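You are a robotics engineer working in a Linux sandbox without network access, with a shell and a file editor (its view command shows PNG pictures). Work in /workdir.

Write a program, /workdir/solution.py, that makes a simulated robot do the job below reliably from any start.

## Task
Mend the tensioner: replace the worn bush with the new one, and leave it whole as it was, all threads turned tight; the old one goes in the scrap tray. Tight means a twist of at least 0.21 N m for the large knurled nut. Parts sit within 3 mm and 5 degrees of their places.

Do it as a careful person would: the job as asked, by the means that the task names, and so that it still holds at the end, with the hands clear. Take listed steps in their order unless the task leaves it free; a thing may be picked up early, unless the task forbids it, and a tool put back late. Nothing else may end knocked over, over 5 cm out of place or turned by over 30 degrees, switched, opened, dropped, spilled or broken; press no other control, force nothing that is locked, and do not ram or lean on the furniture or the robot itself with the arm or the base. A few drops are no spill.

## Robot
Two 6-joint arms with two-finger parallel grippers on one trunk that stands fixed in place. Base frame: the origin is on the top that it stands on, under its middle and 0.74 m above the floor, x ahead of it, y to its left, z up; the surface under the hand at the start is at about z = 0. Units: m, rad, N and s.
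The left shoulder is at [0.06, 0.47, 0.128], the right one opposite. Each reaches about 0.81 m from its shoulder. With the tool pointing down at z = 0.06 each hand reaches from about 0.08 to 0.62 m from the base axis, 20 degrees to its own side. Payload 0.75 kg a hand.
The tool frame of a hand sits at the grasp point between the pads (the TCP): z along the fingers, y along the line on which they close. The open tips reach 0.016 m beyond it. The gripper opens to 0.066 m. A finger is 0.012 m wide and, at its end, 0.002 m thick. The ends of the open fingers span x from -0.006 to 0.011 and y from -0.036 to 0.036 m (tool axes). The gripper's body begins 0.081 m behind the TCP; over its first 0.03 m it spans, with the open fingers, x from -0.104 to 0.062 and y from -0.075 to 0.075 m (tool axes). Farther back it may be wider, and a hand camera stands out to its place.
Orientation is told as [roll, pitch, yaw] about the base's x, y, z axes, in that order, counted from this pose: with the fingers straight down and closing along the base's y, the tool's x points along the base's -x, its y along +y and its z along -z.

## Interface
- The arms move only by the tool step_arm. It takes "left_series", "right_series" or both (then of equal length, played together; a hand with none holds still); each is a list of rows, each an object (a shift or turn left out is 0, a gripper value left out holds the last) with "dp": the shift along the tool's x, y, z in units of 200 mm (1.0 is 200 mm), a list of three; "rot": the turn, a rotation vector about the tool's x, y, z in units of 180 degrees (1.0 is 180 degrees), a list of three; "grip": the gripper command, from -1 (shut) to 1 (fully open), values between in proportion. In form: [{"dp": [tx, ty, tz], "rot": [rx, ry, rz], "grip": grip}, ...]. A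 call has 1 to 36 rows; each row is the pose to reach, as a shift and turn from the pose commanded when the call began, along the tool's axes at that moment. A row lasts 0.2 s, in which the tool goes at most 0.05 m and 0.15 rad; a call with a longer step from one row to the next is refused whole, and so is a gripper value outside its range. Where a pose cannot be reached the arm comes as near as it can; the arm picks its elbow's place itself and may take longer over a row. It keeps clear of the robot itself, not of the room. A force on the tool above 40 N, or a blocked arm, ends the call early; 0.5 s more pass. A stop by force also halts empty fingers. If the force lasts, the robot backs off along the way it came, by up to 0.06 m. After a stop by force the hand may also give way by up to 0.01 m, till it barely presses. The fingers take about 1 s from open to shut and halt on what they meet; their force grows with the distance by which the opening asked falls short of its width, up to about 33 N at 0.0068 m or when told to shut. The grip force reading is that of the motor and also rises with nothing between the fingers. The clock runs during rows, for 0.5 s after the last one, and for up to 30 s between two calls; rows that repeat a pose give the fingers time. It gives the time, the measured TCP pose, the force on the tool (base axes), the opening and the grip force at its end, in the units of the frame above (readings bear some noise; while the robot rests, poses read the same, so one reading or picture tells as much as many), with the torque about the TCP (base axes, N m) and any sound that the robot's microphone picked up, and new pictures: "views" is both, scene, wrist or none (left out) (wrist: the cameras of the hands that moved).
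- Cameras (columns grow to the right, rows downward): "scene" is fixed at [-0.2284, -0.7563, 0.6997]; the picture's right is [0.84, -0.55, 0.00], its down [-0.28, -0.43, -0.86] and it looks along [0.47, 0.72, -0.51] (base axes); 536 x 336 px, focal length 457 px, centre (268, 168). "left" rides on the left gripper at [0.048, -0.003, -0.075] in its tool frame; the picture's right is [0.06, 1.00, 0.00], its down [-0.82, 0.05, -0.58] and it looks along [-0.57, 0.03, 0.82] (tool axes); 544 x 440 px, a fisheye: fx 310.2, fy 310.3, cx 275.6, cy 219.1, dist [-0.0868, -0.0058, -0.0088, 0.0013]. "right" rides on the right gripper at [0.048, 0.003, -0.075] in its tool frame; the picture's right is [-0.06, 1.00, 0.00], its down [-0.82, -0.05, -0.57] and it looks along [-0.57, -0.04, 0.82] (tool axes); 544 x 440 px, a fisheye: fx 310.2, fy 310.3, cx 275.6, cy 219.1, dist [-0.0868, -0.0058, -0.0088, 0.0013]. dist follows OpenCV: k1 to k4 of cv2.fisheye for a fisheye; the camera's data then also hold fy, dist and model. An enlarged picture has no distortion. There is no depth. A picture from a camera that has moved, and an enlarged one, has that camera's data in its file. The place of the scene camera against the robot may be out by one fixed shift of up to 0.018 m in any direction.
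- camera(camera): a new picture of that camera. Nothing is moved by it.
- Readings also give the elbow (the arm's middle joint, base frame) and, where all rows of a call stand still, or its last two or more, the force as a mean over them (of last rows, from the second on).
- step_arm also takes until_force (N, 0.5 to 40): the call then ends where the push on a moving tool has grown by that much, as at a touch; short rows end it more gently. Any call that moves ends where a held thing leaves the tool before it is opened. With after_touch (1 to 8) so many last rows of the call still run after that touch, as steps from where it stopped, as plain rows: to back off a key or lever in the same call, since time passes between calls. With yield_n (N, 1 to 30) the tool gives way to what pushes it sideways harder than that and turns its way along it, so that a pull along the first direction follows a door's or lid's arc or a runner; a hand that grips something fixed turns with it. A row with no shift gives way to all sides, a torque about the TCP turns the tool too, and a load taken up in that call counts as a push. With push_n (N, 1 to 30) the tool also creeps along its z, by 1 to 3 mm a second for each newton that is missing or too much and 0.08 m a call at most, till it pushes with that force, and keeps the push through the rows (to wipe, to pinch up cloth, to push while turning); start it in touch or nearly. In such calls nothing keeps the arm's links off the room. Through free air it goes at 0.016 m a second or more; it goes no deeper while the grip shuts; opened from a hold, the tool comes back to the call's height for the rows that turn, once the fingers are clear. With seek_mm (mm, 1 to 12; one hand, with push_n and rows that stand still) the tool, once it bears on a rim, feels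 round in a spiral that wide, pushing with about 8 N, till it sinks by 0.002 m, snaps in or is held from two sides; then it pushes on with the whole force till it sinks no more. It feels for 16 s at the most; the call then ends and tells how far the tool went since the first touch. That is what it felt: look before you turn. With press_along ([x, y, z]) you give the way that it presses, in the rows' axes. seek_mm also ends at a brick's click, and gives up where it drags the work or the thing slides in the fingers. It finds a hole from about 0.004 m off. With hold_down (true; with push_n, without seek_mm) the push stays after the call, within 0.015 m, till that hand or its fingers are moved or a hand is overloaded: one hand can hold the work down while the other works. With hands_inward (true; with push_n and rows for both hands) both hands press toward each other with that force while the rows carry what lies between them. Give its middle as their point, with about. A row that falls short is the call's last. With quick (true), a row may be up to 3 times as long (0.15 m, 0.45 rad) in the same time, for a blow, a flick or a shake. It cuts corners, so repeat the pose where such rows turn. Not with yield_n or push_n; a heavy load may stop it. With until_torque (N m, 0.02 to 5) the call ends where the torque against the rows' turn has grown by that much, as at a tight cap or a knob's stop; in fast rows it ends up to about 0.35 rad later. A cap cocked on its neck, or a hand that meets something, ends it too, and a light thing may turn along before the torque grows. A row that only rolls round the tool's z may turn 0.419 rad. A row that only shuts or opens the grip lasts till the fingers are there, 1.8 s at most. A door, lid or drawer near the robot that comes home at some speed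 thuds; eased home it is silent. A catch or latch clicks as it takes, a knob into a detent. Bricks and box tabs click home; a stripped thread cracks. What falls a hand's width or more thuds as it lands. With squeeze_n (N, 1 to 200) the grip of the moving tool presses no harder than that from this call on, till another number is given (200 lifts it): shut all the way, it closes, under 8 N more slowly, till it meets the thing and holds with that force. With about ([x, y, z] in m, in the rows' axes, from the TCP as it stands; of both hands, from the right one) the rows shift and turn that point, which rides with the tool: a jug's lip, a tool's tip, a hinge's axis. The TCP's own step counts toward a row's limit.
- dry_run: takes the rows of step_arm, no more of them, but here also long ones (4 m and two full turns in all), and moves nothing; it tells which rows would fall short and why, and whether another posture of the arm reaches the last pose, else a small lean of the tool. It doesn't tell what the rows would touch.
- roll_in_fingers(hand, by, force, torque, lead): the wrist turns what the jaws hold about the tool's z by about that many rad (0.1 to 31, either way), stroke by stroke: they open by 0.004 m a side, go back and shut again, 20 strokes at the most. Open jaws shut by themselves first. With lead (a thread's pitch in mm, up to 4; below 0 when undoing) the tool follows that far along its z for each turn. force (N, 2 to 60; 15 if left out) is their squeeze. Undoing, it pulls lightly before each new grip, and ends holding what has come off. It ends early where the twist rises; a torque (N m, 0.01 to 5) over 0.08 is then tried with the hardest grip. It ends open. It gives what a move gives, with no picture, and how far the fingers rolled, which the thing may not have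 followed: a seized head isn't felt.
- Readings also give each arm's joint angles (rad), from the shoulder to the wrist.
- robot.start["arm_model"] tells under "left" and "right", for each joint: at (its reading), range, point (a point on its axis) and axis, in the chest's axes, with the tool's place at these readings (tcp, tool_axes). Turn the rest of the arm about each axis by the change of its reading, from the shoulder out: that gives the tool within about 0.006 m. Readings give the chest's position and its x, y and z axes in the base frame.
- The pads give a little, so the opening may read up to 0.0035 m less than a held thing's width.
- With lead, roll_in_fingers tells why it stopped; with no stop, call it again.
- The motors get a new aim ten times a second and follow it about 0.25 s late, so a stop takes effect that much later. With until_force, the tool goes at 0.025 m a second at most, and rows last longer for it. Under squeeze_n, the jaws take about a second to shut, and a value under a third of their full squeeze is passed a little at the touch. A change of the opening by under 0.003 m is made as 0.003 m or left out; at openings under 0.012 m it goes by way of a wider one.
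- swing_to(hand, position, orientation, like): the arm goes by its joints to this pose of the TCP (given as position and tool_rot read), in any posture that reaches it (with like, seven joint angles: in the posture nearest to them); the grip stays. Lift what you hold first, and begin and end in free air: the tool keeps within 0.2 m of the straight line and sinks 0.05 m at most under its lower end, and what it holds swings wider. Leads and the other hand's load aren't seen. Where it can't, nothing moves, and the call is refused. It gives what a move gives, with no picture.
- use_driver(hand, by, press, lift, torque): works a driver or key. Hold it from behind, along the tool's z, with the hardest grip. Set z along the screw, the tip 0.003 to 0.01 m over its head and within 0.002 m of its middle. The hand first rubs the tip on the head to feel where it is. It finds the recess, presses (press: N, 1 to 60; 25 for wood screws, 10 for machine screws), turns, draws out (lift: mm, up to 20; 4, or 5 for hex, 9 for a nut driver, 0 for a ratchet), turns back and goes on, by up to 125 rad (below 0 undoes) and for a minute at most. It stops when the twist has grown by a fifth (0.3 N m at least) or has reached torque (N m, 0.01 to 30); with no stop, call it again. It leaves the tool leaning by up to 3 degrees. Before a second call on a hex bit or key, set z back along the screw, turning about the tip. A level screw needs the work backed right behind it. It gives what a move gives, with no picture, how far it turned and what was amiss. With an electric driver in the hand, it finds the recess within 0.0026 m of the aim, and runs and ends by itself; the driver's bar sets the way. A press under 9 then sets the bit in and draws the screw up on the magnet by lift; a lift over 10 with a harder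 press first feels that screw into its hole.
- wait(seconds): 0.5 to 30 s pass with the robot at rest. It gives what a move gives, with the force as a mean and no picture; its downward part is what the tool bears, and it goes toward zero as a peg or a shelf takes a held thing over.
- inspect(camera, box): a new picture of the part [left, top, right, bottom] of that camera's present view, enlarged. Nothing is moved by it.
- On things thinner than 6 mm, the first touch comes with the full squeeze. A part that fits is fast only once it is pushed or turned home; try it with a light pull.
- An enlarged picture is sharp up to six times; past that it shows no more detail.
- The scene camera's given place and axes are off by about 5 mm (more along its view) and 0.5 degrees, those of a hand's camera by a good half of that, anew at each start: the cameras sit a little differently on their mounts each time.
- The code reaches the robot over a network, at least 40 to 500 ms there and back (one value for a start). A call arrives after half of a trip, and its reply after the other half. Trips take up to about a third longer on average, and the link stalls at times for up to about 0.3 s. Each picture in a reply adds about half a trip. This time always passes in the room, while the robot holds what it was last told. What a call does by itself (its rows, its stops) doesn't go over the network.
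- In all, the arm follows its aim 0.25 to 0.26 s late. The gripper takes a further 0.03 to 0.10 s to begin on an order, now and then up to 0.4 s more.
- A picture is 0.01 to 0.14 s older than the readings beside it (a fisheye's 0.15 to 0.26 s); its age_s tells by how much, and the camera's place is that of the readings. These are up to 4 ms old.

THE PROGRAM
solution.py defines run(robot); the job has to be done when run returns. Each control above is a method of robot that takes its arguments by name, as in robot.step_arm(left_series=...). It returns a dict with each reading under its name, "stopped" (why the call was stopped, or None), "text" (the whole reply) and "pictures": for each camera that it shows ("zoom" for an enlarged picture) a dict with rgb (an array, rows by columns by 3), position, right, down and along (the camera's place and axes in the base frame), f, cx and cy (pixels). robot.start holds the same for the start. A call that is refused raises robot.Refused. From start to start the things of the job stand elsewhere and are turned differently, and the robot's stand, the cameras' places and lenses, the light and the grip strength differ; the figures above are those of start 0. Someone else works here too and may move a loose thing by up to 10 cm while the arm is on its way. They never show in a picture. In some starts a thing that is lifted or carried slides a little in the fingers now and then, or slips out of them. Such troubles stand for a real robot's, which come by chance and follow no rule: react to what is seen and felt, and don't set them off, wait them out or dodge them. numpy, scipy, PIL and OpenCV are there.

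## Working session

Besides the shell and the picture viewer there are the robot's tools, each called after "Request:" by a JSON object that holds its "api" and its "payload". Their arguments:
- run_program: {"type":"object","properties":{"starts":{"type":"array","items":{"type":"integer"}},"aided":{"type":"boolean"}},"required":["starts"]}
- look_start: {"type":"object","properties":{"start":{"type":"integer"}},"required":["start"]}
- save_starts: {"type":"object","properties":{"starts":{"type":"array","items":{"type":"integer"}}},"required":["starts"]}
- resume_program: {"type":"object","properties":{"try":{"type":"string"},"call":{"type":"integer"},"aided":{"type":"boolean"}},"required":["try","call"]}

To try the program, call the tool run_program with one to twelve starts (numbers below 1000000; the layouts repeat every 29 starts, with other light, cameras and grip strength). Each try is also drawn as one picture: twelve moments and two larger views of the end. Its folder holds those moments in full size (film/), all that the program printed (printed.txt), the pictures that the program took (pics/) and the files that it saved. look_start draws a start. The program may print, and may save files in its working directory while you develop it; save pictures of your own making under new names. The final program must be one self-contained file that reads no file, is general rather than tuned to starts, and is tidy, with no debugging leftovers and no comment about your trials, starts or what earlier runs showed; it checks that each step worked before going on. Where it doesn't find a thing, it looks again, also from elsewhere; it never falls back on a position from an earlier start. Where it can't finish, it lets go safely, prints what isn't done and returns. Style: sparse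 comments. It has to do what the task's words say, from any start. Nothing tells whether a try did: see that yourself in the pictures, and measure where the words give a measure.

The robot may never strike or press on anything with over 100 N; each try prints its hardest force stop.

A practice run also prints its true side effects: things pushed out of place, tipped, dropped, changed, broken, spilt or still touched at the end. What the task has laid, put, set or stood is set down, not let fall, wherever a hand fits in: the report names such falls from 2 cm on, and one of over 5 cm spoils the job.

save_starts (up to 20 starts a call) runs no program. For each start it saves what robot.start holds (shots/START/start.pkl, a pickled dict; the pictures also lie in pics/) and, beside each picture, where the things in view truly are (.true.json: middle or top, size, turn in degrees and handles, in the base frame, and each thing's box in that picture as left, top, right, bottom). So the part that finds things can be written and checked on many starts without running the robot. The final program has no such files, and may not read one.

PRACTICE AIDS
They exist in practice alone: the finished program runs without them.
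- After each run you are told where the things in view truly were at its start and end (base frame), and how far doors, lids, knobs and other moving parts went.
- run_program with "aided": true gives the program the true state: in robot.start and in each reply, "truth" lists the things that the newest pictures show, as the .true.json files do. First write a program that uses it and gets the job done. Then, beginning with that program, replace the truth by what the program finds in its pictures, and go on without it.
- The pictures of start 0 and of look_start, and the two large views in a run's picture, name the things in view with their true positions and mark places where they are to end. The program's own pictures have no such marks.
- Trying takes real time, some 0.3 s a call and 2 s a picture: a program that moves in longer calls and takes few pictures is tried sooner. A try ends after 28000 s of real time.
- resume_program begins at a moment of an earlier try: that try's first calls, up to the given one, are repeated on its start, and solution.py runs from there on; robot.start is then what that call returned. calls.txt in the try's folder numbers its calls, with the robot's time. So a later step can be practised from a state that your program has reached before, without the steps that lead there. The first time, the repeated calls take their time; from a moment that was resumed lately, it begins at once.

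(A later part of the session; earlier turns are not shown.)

```bash
cd /workdir && cat src/a_base.py src/b_shapes.py src/c_view.py
```

```text
"""Replace the tensioner's worn bush with the new one and put the worn one in the scrap tray."""
from contextlib import suppress
from functools import partial

import cv2
import numpy as np
from scipy.spatial import KDTree
from scipy.spatial.transform import Rotation

MM = 1e-3
UP = np.array([0.0, 0.0, 1.0])
EYE = np.eye(3)


class Failed(Exception):
    pass


def expect(fine, complaint):
    if not fine:
        raise Failed(complaint)


def turn(w):
    return Rotation.from_rotvec(w).as_matrix()


def turn_of(R):
    return Rotation.from_matrix(R).as_rotvec()


def ortho(M):
    u, _, v = np.linalg.svd(M)
    return u @ v


def norm(v):
    return np.linalg.norm(v, axis=-1)


def unit(v):
    return v / (norm(v)[..., None] + 1e-12)


def flat(angle):
    return np.array([np.cos(angle), np.sin(angle), 0.0])


def bearing(v):
    return np.arctan2(v[1], v[0])


def wrap(angle):
    return (angle + np.pi) % (2 * np.pi) - np.pi


def grid(span, step, heights=(0,)):
    g = np.arange(-span, span + step / 2, step)
    return np.stack(np.meshgrid(g, g, heights), -1).reshape(-1, 3)


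def upright(axis):
    """The least turn that stands this axis up."""
    w = np.cross(axis, UP)
    return turn(unit(w) * np.arctan2(norm(w), axis[2]))


def tool(heading, tilt=0.0):
    """Tool axes with the fingers down, raised by tilt toward heading, and closing level across it."""
    return turn(UP * heading) @ turn([0, -tilt, 0]) @ np.diag([-1.0, 1.0, -1.0])


# ---------------------------------------------------------------- shapes

class Shape:
    """Round pieces (radius, foot, top, chamfer, bore radius, y) in mm along z, on a plate if given.

    With slant the whole is tipped toward x and rests on z = 0, its first piece's middle over the origin.
    """

    def __init__(self, *pieces, plate=None, slant=0.0):
        self.pieces = np.array([p + (0,) * (6 - len(p)) for p in pieces], float) * MM
        self.plate, self.R = plate, turn([0, slant, 0])
        r, foot, top = self.pieces[:, :3].T
        middles, half = np.outer((foot + top) / 2, self.R[:, 2]), (top - foot) / 2
        sunk = half * abs(np.cos(slant)) + r * np.sin(slant) - middles[:, 2]
        self.shift = np.array([-middles[0, 0], 0, sunk.max() if slant else 0])
        self.middles, self.sizes = middles + self.shift, np.hypot(r, half)
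        self.middle = self.middles.mean(0)

    def edges(self, eye):
        """Points and tangents of the edges seen from eye, with the number of their piece (plate: -1)."""
        eye, out = self.R.T @ (eye - self.shift), []

        def add(P, T, k):
            out.append((P, np.broadcast_to(T, P.shape), np.full(len(P), k)))

        for k, (r, foot, top, ch, bore, y) in enumerate(self.pieces):
            mid = np.array([0, y, 0])
            to = eye - mid
            a = bearing(to) + np.linspace(0, 2 * np.pi, int(18 + r / MM * 1.6), endpoint=False)
            outward, along = np.c_[np.cos(a), np.sin(a), 0 * a], np.c_[-np.sin(a), np.cos(a), 0 * a]
            toward = outward @ to
            for end, way in ((top, 1), (foot, -1)):
                shown = np.full(len(a), (eye[2] - end) * way > 0)
                rings = [(r, end - way * ch, shown | (toward > r)), (r - ch, end, shown | (toward > r) & (way > 0))]
                if bore:
                    rings += [(bore + ch, end, shown), (bore, end - way * ch, shown & (toward < bore))]
                for radius, z, seen in rings:
                    add(mid + outward[seen] * radius + UP * z, along[seen], k)
            if norm(to[:2]) > 1.3 * r:
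                for side in (-1, 1):
                    z = np.arange(foot + 2 * MM, top - 1.9 * MM, 2.5 * MM)
                    add(mid + r * flat(bearing(to) + side * np.arccos(r / norm(to[:2]))) + np.outer(z, UP), UP, k)
        if self.plate:
            half = np.array(self.plate) * MM
            for axis, side in ((0, -1), (0, 1), (1, -1), (1, 1)):
                s = np.arange(-half[1 - axis] + 4 * MM, half[1 - axis] - 3 * MM, 2.5 * MM)
                z = 0 if eye[axis] * side > half[axis] else half[2]
                add(np.outer(s, EYE[1 - axis]) + EYE[axis] * side * half[axis] + UP * z, EYE[1 - axis], -1)
        P, T, K = (np.concatenate(x) for x in zip(*out))
        seen = ~self.hides(P, eye, K)
        return P[seen] @ self.R.T + self.shift, T[seen] @ self.R.T, K[seen]

    def hides(self, P, eye, K=-1):
        hidden, D = np.zeros(len(P), bool), eye - P
        dz = np.where(abs(D[:, 2]) < 1e-6, 1e-6, D[:, 2])
        for k, (r, foot, top, ch, bore, y) in enumerate(self.pieces):
            Q = P[:, :2] - [0, y]
            t0, t1 = np.sort([(foot + ch / 2 - P[:, 2]) / dz, (top - ch / 2 - P[:, 2]) / dz], axis=0)
            t0, t1 = np.maximum(t0, 0), np.minimum(t1, 1)
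            t = np.clip(-(Q * D[:, :2]).sum(1) / (D[:, :2] ** 2 + 1e-12).sum(1), t0, t1)
            in_bore = (K == k) & (norm(Q) < bore + ch / 2)
            hidden |= (t1 > t0) & (norm(Q + t[:, None] * D[:, :2]) < r - ch / 2) & ~in_bore
        return hidden


PLATE = (35, 60, 11.5)
BOLTS = [(5, 11.5, 17, 0.6, 2.2, y) for y in (-48, 48)]
SPINDLE = [(5, 59, 87, 1), (8, 24, 60, 1)]
PULLEY = [(29, 44, 50, 0.8, 11), (29, 24, 30, 0.8), (20, 30, 44, 0.8)]
BUSH = [(16, 24, 33, 0.8, 8.25), (11, 0, 24.5, 0.8, 8.25)]
COLLAR, NUT = [(15, 0, 10, 0.8, 5.5)], [(16, 0, 14, 1, 5)]
LYING, HEADLONG = np.radians(78), np.pi


def raised(pieces, level):
    return [(r, foot + level / MM, top + level / MM, *rest) for r, foot, top, *rest in pieces]


def tensioner(stack):
    """The tensioner with these parts on its spindle."""
    parts = [piece for part in stack for piece in raised(part.pieces, part.level)]
    return Shape(*SPINDLE, *BOLTS, *PULLEY, *parts, plate=PLATE)


# ---------------------------------------------------------------- pictures

MIDDLE = np.array([0.15, 0, 0])
BENCH = grid(0.2, 0.01) + MIDDLE


class View:
    """A picture with its camera, whose place and lean may be corrected; covers tells what the hand hides."""

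    def __init__(self, picture, place=None, lean=EYE, covers=None):
        self.rgb = picture['rgb']
        self.p = np.array(picture['position'], float) if place is None else place
        self.R = lean @ ortho(np.column_stack([picture['right'], picture['down'], picture['along']]))
        self.f = np.array([picture['f'], picture.get('fy', picture['f'])])
        self.c = np.array([picture['cx'], picture['cy']]) - 0.5
        self.dist = picture.get('dist')
        self.size = np.array(self.rgb.shape[1::-1])
        self.covers = covers
        self.log = np.log(cv2.GaussianBlur(self.rgb.astype('f4'), (0, 0), 0.9) + 8)
        self.tint = None

    def balance(self, table):
        """Tell colours against the table's, which is measured here if not given, and return that."""
        soft = cv2.GaussianBlur(self.log, (0, 0), 0.8)
        tint = np.dstack([soft[..., :2] - soft[..., 1:], soft.mean(2)])
        if table is None:
            table = np.median(self.sample(self.project(BENCH[self.shows(BENCH)]), tint), 0)
        some = tint[::4, ::4].reshape(-1, 3)
        alike = some[(norm(some[:, :2] - table[:2]) < 0.05) & (some[:, 2] > table[2] - 0.9)]
        self.tint = tint - (np.median(alike, 0) if len(alike) > 0.1 * len(some) else table)
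        return table

    def colour(self, name):
        """From -1 to 1, how surely each pixel has this colour. Ground is the table, the tray or the plate."""
        red, yellow, light = np.moveaxis(self.tint, 2, 0)
        dark = np.maximum(-light, 0)
        shade = np.clip(2.6 * red + 3.6 * yellow, 0, dark + 0.1)
        table = np.minimum(0.065 - np.hypot(red - 0.13 * shade, yellow - 0.18 * shade), (1.05 - dark) / 4)
        tray = np.minimum(red - np.maximum(0.2, 0.55 * dark - 0.1), 0.15 - yellow)
        brass = np.minimum(yellow - 0.12 * dark - 0.14, 0.4 - red)
        green = -red - 0.09
        ground = np.max([table, tray, np.minimum(green, yellow - 1.2 * red - 0.07)], 0)
        dull = -np.maximum(ground, brass)
        margin = {'table': table, 'ground': ground, 'green': green, 'red': tray, 'brass': brass,
                  'brown': np.minimum(dull, red + 0.02), 'grey': np.minimum(dull, 0.05 - red)}[name]
        return np.clip(margin / 0.03, -1, 1).astype('f4')

    def plan(self, name, G):
        """That colour at the points of a square grid; 0 where they are out of sight."""
        side = int(np.sqrt(len(G)))
        return (self.sample(self.project(G), self.colour(name)) * self.shows(G)).reshape(side, side)

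    def search(self, name, half, near, span, cell=2 * MM, where=None, any_shape=False):
        """Three (score, place, yaw) for a level ring or oblong of this colour and half size on open ground."""
        G, K = grid(span + 1.4 * max(half), cell) + near, grid(round(1.5 * max(half) / cell + 9) * cell, cell)
        inside, side = self.plan(name, G), int(np.sqrt(len(K)))
        around = self.plan('ground' if any_shape or name == 'brown' else 'table', G)

        def mean(image, on, least=0.7):
            kernel = (on / on.sum()).reshape(side, side)
            return (cv2.filter2D(image, -1, kernel) / np.maximum(cv2.filter2D(abs(image), -1, kernel), least)).ravel()
        yaws, scores = np.radians(np.arange(-90, 90, 6) if len(half) == 2 else [0]), []
        for yaw in yaws:
            rim = (abs(K @ turn(UP * yaw))[:, :2] - half).max(1) if len(half) == 2 else norm(K) - half
            if any_shape:
                core = mean(np.maximum(inside, 0), rim < 0, 1)
                scores.append(0.2 * core + 0.8 * np.minimum(3 * core - 0.1, mean(around, abs(rim - 0.014) < 0.005)))
            else:
                core = mean(inside, (rim < -1.5 * MM) & (rim > -0.45 * max(half)))
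                scores.append(np.minimum(0.6 * core + 0.4 * mean(around, abs(rim - 0.01) < 0.005), 2 * core))
        score, found = np.where((norm(G - near) < span) & (where(G) if where else True), np.max(scores, 0), -1), []
        for _ in range(3):
            i = score.argmax()
            found.append((score[i], G[i], yaws[np.argmax([s[i] for s in scores])]))
            score[norm(G - G[i]) < 1.5 * max(half)] = -1
        return found

    def project(self, P):
        C = (P - self.p) @ self.R
        if self.dist is None:
            return C[..., :2] / np.maximum(C[..., 2:], 1e-4) * self.f + self.c
        r = norm(C[..., :2])[..., None] + 1e-12
        t = np.minimum(np.arctan2(r, C[..., 2:]), 1.4)
        return C[..., :2] / r * t * np.polyval([*self.dist[::-1], 1], t * t) * self.f + self.c

    def shows(self, P):
        uv = self.project(P)
        ok = ((uv > 3) & (uv < self.size - 4)).all(-1)
        if self.dist is not None:
            ok &= norm(uv - self.c) < 0.92 * self.f[0]
        return ok & ~self.covers(P - self.p) if self.covers else ok

    def sample(self, uv, image=None):
        image = self.log if image is None else image
        n = uv.size // 2
        rows = np.resize(uv.astype('f4'), (-(-n // 1024), 1024, 2))
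        out = cv2.remap(image, rows, None, cv2.INTER_LINEAR, borderMode=cv2.BORDER_REPLICATE)
        return out.reshape((-1,) + image.shape[2:])[:n].reshape(uv.shape[:-1] + image.shape[2:])

    def scale(self, p):
        return self.f[0] / norm(p - self.p)

    def outline(self, shape, R, p, only=None):
        """The shape's visible edge points at this pose, their pixels and their normals there."""
        P, T, K = shape.edges(R.T @ (self.p - p))
        W = P @ R.T + p
        ok = self.shows(W) & (True if only is None else only(K))
        P, W, T, K = P[ok], W[ok], T[ok], K[ok]
        uv = self.project(W)
        d = unit(self.project(W + T @ R.T * 1e-5) - uv)
        return P, K, uv, np.c_[d[:, 1], -d[:, 0]]

    def bears_out(self, shape, R, p, name):
        """Tells whether the shape at this pose is in plain sight, has this colour and stands out from the ground."""
        P = self.outline(shape, R, p)[0]
        if len(P) < 0.7 * len(shape.edges(R.T @ (self.p - p))[0]):
            return False
        ring = p + R @ shape.middle + np.array([self.R @ flat(a) for a in np.arange(0, 6.2, 0.2)]) * 0.03
        ground = self.sample(self.project(ring), self.colour('ground')) * self.shows(ring)
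        body = self.sample(self.project((0.8 * P + 0.2 * shape.middle) @ R.T + p), self.colour(name))
        return body.mean() > -0.2 and ground.mean() > 0.2

    def strength(self, uv, n, gap, image=None):
        g = norm(self.sample(uv + gap * n, image) - self.sample(uv - gap * n, image))
        return g * g / (g * g + 0.15 ** 2)

    def slide(self, shape, R, p, shifts, step, only=None):
        """For each shift, how well the shape then lies on the picture's edges."""
        P, _, uv, n = self.outline(shape, R, p, only)
        if len(P) < 12:
            return np.zeros(len(shifts))
        every = len(P) // 120 + 1
        W, n = (P @ R.T + p)[::every] + shifts[:, None], n[::every]
        blur = max(0.5, 0.4 * step * self.scale(p))
        image, uv, gap = cv2.GaussianBlur(self.log, (0, 0), blur), self.project(W), 1 + blur
        s = self.strength(uv, n, gap, image) - self.strength(uv, n[:, ::-1] * [1, -1], gap, image)
        return (s * self.shows(W)).mean(1)

    def across(self, p, span, step, depths=(0,)):
        """Shifts of p across the line of sight, at these depths along it."""
        z = unit(p - self.p)
        x = unit(np.cross(self.R[:, 1], z))
        return grid(span, step, depths) @ np.array([x, np.cross(z, x), z])

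    def crossings(self, uv, n, reach):
        """Offsets along n and strengths of the four clearest edges near each point."""
        k = np.arange(-np.ceil(reach) - 2, np.ceil(reach) + 2.1)
        line = uv[:, None] + k[:, None] * n[:, None]
        t = n[:, None, ::-1] * [1.5, -1.5]
        profile = (self.sample(line - t) + self.sample(line) + self.sample(line + t)) / 3
        g = norm(profile[:, 2:] - profile[:, :-2])
        a, b, c = g[:, :-2], g[:, 1:-1], g[:, 2:]
        off = k[2:-2] + 0.5 * (a - c) / np.minimum(a - 2 * b + c, -1e-6)
        peak = np.where((b >= a) & (b > c), b * b / (b * b + 0.1 ** 2), 0)
        best = np.argsort(-peak, 1)[:, :4]
        return np.take_along_axis(off, best, 1), np.take_along_axis(peak, best, 1)

    def fit(self, shape, R, p, reaches, prior, only=None):
        """Pull the shape onto the picture's edges. prior: rotation, place and their six spreads in its axes."""
        R0, p0, spread = prior
        axes = np.kron(np.eye(2), R0)
        stiff = axes @ np.diag(1 / np.square(spread)) @ axes.T
        score = 0.0
        for reach in reaches:
            P, _, uv, n = self.outline(shape, R, p, only)
            if len(P) < 12:
                return R, p, 0.0
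            px = MM * self.scale(p)
            off, peak = self.crossings(uv, n, max(3, reach * px))
            Q = P @ R.T
            J = np.column_stack([((self.project(Q + p + 1e-6 * a) - uv) * n).sum(1) * 1e6 for a in EYE])
            J = np.hstack([J, np.cross(Q, J)])
            x, pull = np.zeros(6), np.r_[p0 - p, turn_of(R0 @ R.T)]
            for sigma in np.maximum(np.geomspace(0.5, 0.2, 6) * reach * px, 0.8):
                e = off - (J @ x)[:, None]
                w = peak * np.exp(-0.5 * (e / sigma) ** 2)
                score = w.max(1).mean()
                w = w / (w.sum(1, keepdims=True) + 0.3) / (0.7 * px) ** 2
                x += np.linalg.solve(J.T @ (J * w.sum(1)[:, None]) + stiff, J.T @ (w * e).sum(1) + stiff @ (pull - x))
            R, p = turn(x[3:]) @ R, p + x[:3]
        return R, p, score


def match_hue(view, hue, inside, outside, shifts):
    """For each shift, how well the points inside have the hue and the points outside do not."""
    score = 0.0
    for P, sign in ((inside, 0.5), (outside, -0.5)):
        W = P + shifts[:, None]
        score = score + sign * (view.sample(view.project(W), hue) * view.shows(W)).sum(1) / max(len(P), 1)
    return score


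def fit_tensioner(view, shape, R, p):
    """The tensioner's pose in a hand's picture, from a guess good to some centimetres."""
    green, G = view.colour('green'), grid(0.075, 0.0075, [0.012])
    rim = np.maximum(abs(G[:, 0]) - 0.035, abs(G[:, 1]) - 0.06)
    R1, p1 = R, p
    for span, step, yaws in ((0.05, 0.005, [0]), (0.008, 0.002, np.radians([-8, -4, 0, 4, 8]))):
        on = (rim < -MM) & ~shape.hides(G, R.T @ (view.p - p1))
        off = ~on & (rim < 0.012) & (abs(rim) > MM)
        D, Rs = grid(span, step) @ R.T, [R @ turn(UP * yaw) for yaw in yaws]
        score = np.array([match_hue(view, green, G[on] @ r.T + p1, G[off] @ r.T + p1, D) for r in Rs])
        i, j = np.unravel_index(score.argmax(), score.shape)
        R1, p1 = Rs[i], p1 + D[j]
    prior = (R, p, [0.03, 0.03, 0.015, 0.06, 0.06, 0.06])
    R2, p2, _ = view.fit(shape, R1, p1, [6, 4, 2], prior, lambda k: k < 0)

    def likely(R, p, span, step, depths, count):
        D = view.across(p + UP * 0.05, span, step, np.linspace(-span, span, depths))
        score = view.slide(shape, R, p, D, step, lambda k: (k >= 0) & (k != 2) & (k != 3))
        for _ in range(count):
            d = D[score.argmax()]
            score[norm(D - d) < 0.012] = -1
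            yield R, p + d

    def merit(fit):
        return fit[2] - 20 * norm(fit[1] - p) ** 2
    tries = [t for start in ((R, p), (R1, p1), (R2, p2)) for t in likely(*start, 0.012, 1.5 * MM, 5, 1)]
    lean = turn(np.cross(R2[:, 2], tries[-1][1] - p2) / 0.04)
    tries += [(R, p), (R2, p2), (lean @ R2, p2 + 0.012 * (R2 - lean @ R2)[:, 2])]
    fits = [view.fit(shape, *t, [4, 2.5, 1.2], prior) for t in tries]
    if max(map(merit, fits)) < 0.52:
        fits += [view.fit(shape, *t, [6, 4, 2.5, 1.2], prior) for t in likely(R, p, 0.033, 3 * MM, 7, 12)]
    return view.fit(shape, *max(fits, key=merit)[:2], [2, 1, 0.6], prior)


def fit_part(view, shape, R, p, spread):
    """The pose of a loose part, from a guess good to these spreads."""
    prior, tries = (R, p, spread), []
    for depth in np.linspace(-1.5, 1.5, 5) * spread[2]:
        D = view.across(p + R @ shape.middles[0], 7 * MM, MM, [depth])
        start = p + D[np.argmax(view.slide(shape, R, p, D, MM))]
        tries.append(view.fit(shape, R, start, [2, 1.2, 0.7], prior))
    return max(tries, key=lambda f: f[2] - 0.01 * ((f[1] - p) @ R[:, 2] / spread[2]) ** 2)
```

```bash
cd /workdir && cat src/d_hand.py src/e_arm.py
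```

```text
# ---------------------------------------------------------------- the hand's own shape

def finger_corners(width):
    """Outer edge, tip and inner edge of the +y finger, in the tool frame."""
    return np.array([[11.9, 11.3, -4], [8.5, 0, 16], [-1.8, 0, 16], [-10.1, 0, -34]]) * MM + [0, width / 2, 0]


def hand_cover(R, camera, width, balls=()):
    """Tells which sight lines (base axes) from the camera's place in the tool meet a finger or a held ball."""
    walls = []
    for side in (-1, 1):
        V = finger_corners(width) * [1, side, 1] - camera
        N = unit(np.cross(V[:-1], V[1:]))
        walls.append(N * np.sign(N @ V.mean(0))[:, None] @ R.T)

    def covers(D):
        D = unit(D)
        hidden = (D @ walls[0].T > -0.012).all(-1) | (D @ walls[1].T > -0.012).all(-1) | (D @ R[:, 2] < 0.4)
        for ball in balls:
            hidden |= norm(np.cross(D, R @ (ball[:3] - camera))) < ball[3] + MM
        return hidden
    return covers


def camera_shift(view, R, p, width):
    """How far the hand's camera sits off its given place (tool axes), from the fingers' outline."""
    P, T = [], []
    for side in (-1, 1):
        c = finger_corners(width) * [1, side, 1]
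        for a, b, t0, t1 in ((c[0], c[1], 0.1, 0.9), (c[1], c[2], 0.15, 0.85), (c[2], c[3], 0.04, 0.5)):
            P += [a + t * (b - a) for t in np.linspace(t0, t1, 12)]
            T += [(b - a) * side] * 12
    W = np.array(P) @ R.T + p
    d = unit(view.project(W + np.array(T) @ R.T * 1e-3) - view.project(W))
    n = np.c_[d[:, 1], -d[:, 0]]
    grey, best = view.log.mean(2), np.zeros(3)
    for span, step, gap in ((12, 1, 3), (1.5, 0.25, 1.2), (0.5, 0.1, 1)):
        g = np.arange(-span, span + step / 2, step) * MM
        S = best + np.stack(np.meshgrid(g, g, g), -1).reshape(-1, 3)
        uv = view.project(W - (S @ R.T)[:, None])
        light = np.exp(grey) if step < 1 else grey
        contrast = view.sample(uv - gap * n, light) - view.sample(uv + gap * n, light)
        score = np.tanh(contrast / (60 if step < 1 else 0.6)).mean(1)
        best = S[np.argmax(score)]
    return best


def clearance(p, R, width, balls):
    """The least gap between the hand at this pose and these balls (x, y, z, radius)."""
    w = width / MM / 2
    x0, x1, y, z0, z1 = np.array([(-4, 11, w + 7, -2, 16), (-12, 19, w + 16, -28, -2), (-22, 28, w + 25, -75, -28),
                                  (-25, 30, 75, -108, -75), (36, 62, 12, -90, -65), (-104, 0, 22, -145, -105),
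                                  (-35, 35, 35, -220, -108)]).T * MM
    C = ((balls[:, :3] - p) @ R)[:, None]
    return (norm(C - np.clip(C, np.c_[x0, -y, z0], np.c_[x1, y, z1])) - balls[:, 3:]).min()


# ---------------------------------------------------------------- arms

JOINTS = [0, 1, 3, 4, 5, 6]
SLACK = np.array([3, 12, 6, 2, 2, 2]) * 1e-3
SAG = np.array([0, 12, 4, 0, 4, 0]) * 1e-3
STIFFNESS = np.array([80, 270, 230, 60, 90, 10])
OPEN = 0.066


class Arm:
    """One arm. Joint friction leaves each joint SLACK short of its aim; the moves make up for that.

    lean and shift correct the hand's axes and place as read.
    """

    def __init__(self, robot, side):
        self.robot, self.side, self.sign = robot, side, -1 if side == 'left' else 1
        start = robot.start
        model, chest = start['arm_model'][side], np.array(start['chest position'])
        self.q0 = np.array(model['at'])[JOINTS]
        self.points = np.array(model['point'])[JOINTS] + chest
        self.axes = unit(np.array(model['axis'])[JOINTS])
        self.p0, self.R0 = np.array(model['tcp']) + chest, ortho(np.array(model['tool_axes']).T)
        self.shoulder = self.points[1] * [1, 1, 0]
        self.lean, self.shift, self.held, self.table, self.knocks = EYE, np.zeros(3), None, None, 0
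        self.read(start)
        self.aim, self.trust = self.q.copy(), 0.0
        self.lens = View(start['pictures'][side])
        self.mount = self.R.T @ self.lens.R
        self.camera = self.R.T @ (self.lens.p - self.p) + camera_shift(self.lens, self.R, self.p, self.width)

    def fk(self, q):
        R, t, axes, points = EYE, np.zeros(3), [], []
        for a, p, d in zip(self.axes, self.points, q - self.q0):
            axes.append(R @ a)
            points.append(R @ p + t)
            r = turn(a * d)
            R, t = R @ r, t + R @ (p - r @ p)
        p = R @ self.p0 + t
        J = np.vstack([np.cross(axes, p - np.array(points)).T, np.array(axes).T])
        return p + self.shift, self.lean @ R @ self.R0, J

    def ik(self, p, R, q):
        w = np.array([1, 1, 1, 0.2, 0.2, 0.2])
        for _ in range(40):
            p1, R1, J = self.fk(q)
            J = J * w[:, None]
            d = np.linalg.solve(J.T @ J + 1e-5 * np.eye(6), J.T @ (np.r_[p - p1, turn_of(R @ R1.T)] * w))
            q = q + d * 0.3 / max(0.3, abs(d).max())
            if abs(d).max() < 1e-5:
                break
        return q

    def facing(self, p):
        return bearing(p - self.shoulder)

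    def distance(self, p):
        """How far the arm has to reach; places behind the mast count as too far."""
        return norm((p - self.shoulder)[..., :2]) + (p[..., 0] < 0.08) * (p[..., 1] * self.sign > 0)

    def read(self, reply):
        r = {k[len(self.side) + 1:]: v for k, v in reply.items() if k.startswith(self.side + '_')}
        q = np.array(r['joint angles'])[JOINTS]
        p, R, J = self.fk(q)
        R_read = self.lean @ Rotation.from_euler('xyz', r['tool_rot']).as_matrix() @ tool(0)
        w = 1 / np.array([0.3, 0.3, 0.3, 1, 1, 1])
        e = np.r_[(r['position'] + self.shift - p) * w[:3], turn_of(R_read @ R.T), np.zeros(6)]
        self.q = q + np.linalg.lstsq(np.vstack([J * w[:, None], np.eye(6) / 0.6]), e, rcond=None)[0]
        self.p, self.R, self.J = self.fk(self.q)
        self.width, self.torque = r['gripper_width'], np.array(r['torque'])

    def correct(self, lean, shift):
        self.lean, self.shift = lean, shift
        self.p, self.R, self.J = self.fk(self.q)

    def play(self, rows, aim, **options):
        """Play rows that end at this joint aim; tells why the arm was stopped, if it was."""
        try:
            reply = self.robot.step_arm(**{self.side + '_series': rows}, **options)
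        except self.robot.Refused as refusal:
            raise Failed('a move of the %s arm was refused: %s' % (self.side, refusal))
        self.read(reply)
        stopped = reply['stopped'] or 'out of reach' in reply['text']
        self.knocks += 'the force on the tool' in str(stopped)
        if stopped:
            self.aim, self.trust = self.q + SAG, 0.0
        else:
            self.aim = aim if abs(aim - self.q).max() < 0.15 else self.ik(*self.fk(aim)[:2], self.q)
        if self.slipped():
            raise Failed('the %s slipped out of the fingers' % self.held.name)
        return stopped

    def slipped(self):
        return self.held and self.width < self.held.width - 7 * MM

    def send(self, aims):
        for i in range(0, len(aims), 36):
            p0, R0, _ = self.fk(self.aim)
            rows = [{'dp': (R0.T @ self.lean @ (p - p0) / 0.2).tolist(), 'rot': (turn_of(R0.T @ R) / np.pi).tolist()}
                    for p, R, _ in map(self.fk, aims[i:i + 36])]
            stopped = self.play(rows, aims[i:i + 36][-1])
            if stopped:
                return stopped

    def follow(self, path):
        """Go through these joint readings in free air, and learn from what is missed at the end."""
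        aims, q, lead = [], self.q, np.clip(self.aim - self.q, -SLACK, SLACK)
        load, way = self.aim - self.q - lead, np.zeros(6)
        for i, q1 in enumerate(path, 1):
            moves = abs(q1 - q) > 2e-4 / len(path)
            way = np.where(moves, np.sign(q1 - q), way)
            lead, q = np.where(moves, way * SLACK, lead), q1
            aims.append(q + lead + load * (1 - i / len(path)))
        stopped = self.send(aims + aims[-1:])
        if not stopped:
            self.aim = self.aim - (q - self.q) * (1 - self.trust) * (way != 0)
            self.trust = 0.5
        return stopped

    def move(self, p, R, step=0.03):
        w = turn_of(R @ self.R.T)
        n = int(max(1, np.ceil(norm(p - self.p) / step), np.ceil(norm(w) / 0.1)))
        path = [self.q]
        for t in np.arange(1, n + 1) / n:
            path.append(self.ik(self.p + (p - self.p) * t, turn(w * t) @ self.R, path[-1]))
        return norm(self.fk(path[-1])[0] - p) > 0.01 or self.follow(path[1:])

    def goto(self, p, R=None, tries=1, step=0.03):
        R = self.R if R is None else R
        for left in range(tries, -1, -1):
            if self.move(p, R, step):
                return False
            miss = max(norm((self.p - p) * [1, 1, 0.6]), 0.066 * norm(turn_of(R @ self.R.T)))
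            if miss < (0.8 * MM if left > 1 else 3.5 * MM):
                break
        return norm(self.p - p) < 6 * MM

    def posture(self, p, R):
        """Joint readings for this pose, with the elbow up and the wrist not flipped."""
        facing, heading, tilt = self.facing(p), bearing(R[:, 1]) - np.pi / 2, np.arccos(np.clip(-R[2, 2], -1, 1))
        return self.ik(p, R, np.array([self.sign * facing, 0.2, 1.7, 0, 1.2 - 1.4 * tilt,
                                       self.sign * wrap(facing - heading)]))

    def bend(self, p, R):
        """Go to this pose by the joints."""
        q = self.posture(p, R)
        if norm(self.fk(q)[0] - p) > 0.01:
            return False
        ends = [self.fk(self.q + (q - self.q) * t) for t in np.linspace(0, 1, 9)]
        n = 8 * max(max(norm(a[0] - b[0]) / 0.035, norm(turn_of(a[1] @ b[1].T)) / 0.12) for a, b in zip(ends, ends[1:]))
        return not self.follow(np.linspace(self.q, q, int(n) + 2)[1:]) and norm(self.p - p) < 0.012

    def roll(self, angle, step=0.4, **options):
        """Turn about the tool's z; more than zero is clockwise as seen from behind the hand."""
        n = int(np.ceil(abs(angle) / step))
        rows = [{'rot': [0, 0, angle * min(i, n) / n / np.pi]} for i in range(1, n + 2)]
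        return self.play(rows, self.aim + np.eye(6)[5] * angle * self.sign, **options)

    def grip(self, width):
        self.play([{'grip': float(np.clip(2 * width / OPEN - 1, -1, 1))}], self.aim)

    def stroke(self, line, R, step, force=0.0, twist=0.0):
        """One step up or down the line with this force. The wrist pulls only lightly, so the work can guide the hand."""
        d = self.ik(self.p + UP * step, self.R, self.q) - self.q
        aim = self.ik(np.r_[line[:2], self.p[2]], R, self.q) + d
        d[3:5] = np.clip(aim - self.q, -abs(d) - 0.001, abs(d) + 0.001)[3:5]
        aim[3:5] = (self.q + d)[3:5]
        aim += np.sign(d) * [0, 1, 1, 0, 1, 0] * SLACK
        aim += np.r_[self.J[2, :3] * force / STIFFNESS[:3], 0, 0, twist]
        n = int(abs(aim - self.aim).max() / 0.1) + 2
        return self.send(list(np.linspace(self.aim, aim, n + 1)[1:]))

    def drive(self, z, most, step=3 * MM):
        """Go straight up or down to z, pushing harder while blocked, up to most. Tells whether it got there."""
        line, R, force, way = self.p, self.R, 0.0, np.sign(z - self.p[2])
        for _ in range(60):
            left = (z - self.p[2]) * way
            if left < MM:
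                return True
            if self.stroke(line, R, way * min(step, left), way * force):
                return False
            gain = left - (z - self.p[2]) * way
            if gain < 0.5 * min(step, left):
                if force >= most:
                    return False
                force = min(force + max(2.0, most / 8), most)
            elif gain > 1.5 * step:
                force = max(force - 3, 0.0)
        return False

    def press(self, force):
        self.send([self.aim + self.J[:3].T @ force / STIFFNESS * t for t in (0.3, 0.6, 1, 1)])

    def relax(self):
        self.send([(self.aim + self.q) / 2, self.q, self.q])

    def look(self, at=None, radius=0.0, past_load=True):
        """A picture from this hand, enlarged round the place at if one is given."""
        self.lens.R, self.lens.p = self.R @ self.mount, self.p + self.R @ self.camera
        if at is None:
            picture = self.robot.camera(camera=self.side)['pictures'][self.side]
        else:
            half = np.clip(radius * self.lens.scale(at), 46, 200)
            u, v = np.clip(self.lens.project(at), half, self.lens.size - half)
            box = [int(x) for x in (u - half, v - half, u + half, v + half)]
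            picture = self.robot.inspect(camera=self.side, box=box)['pictures']['zoom']
        load = self.held.bulk() if self.held and past_load else ()
        view = View(picture, self.lens.p, self.lean, hand_cover(self.R, self.camera, self.width, load))
        self.table = view.balance(self.table)
        return view
```

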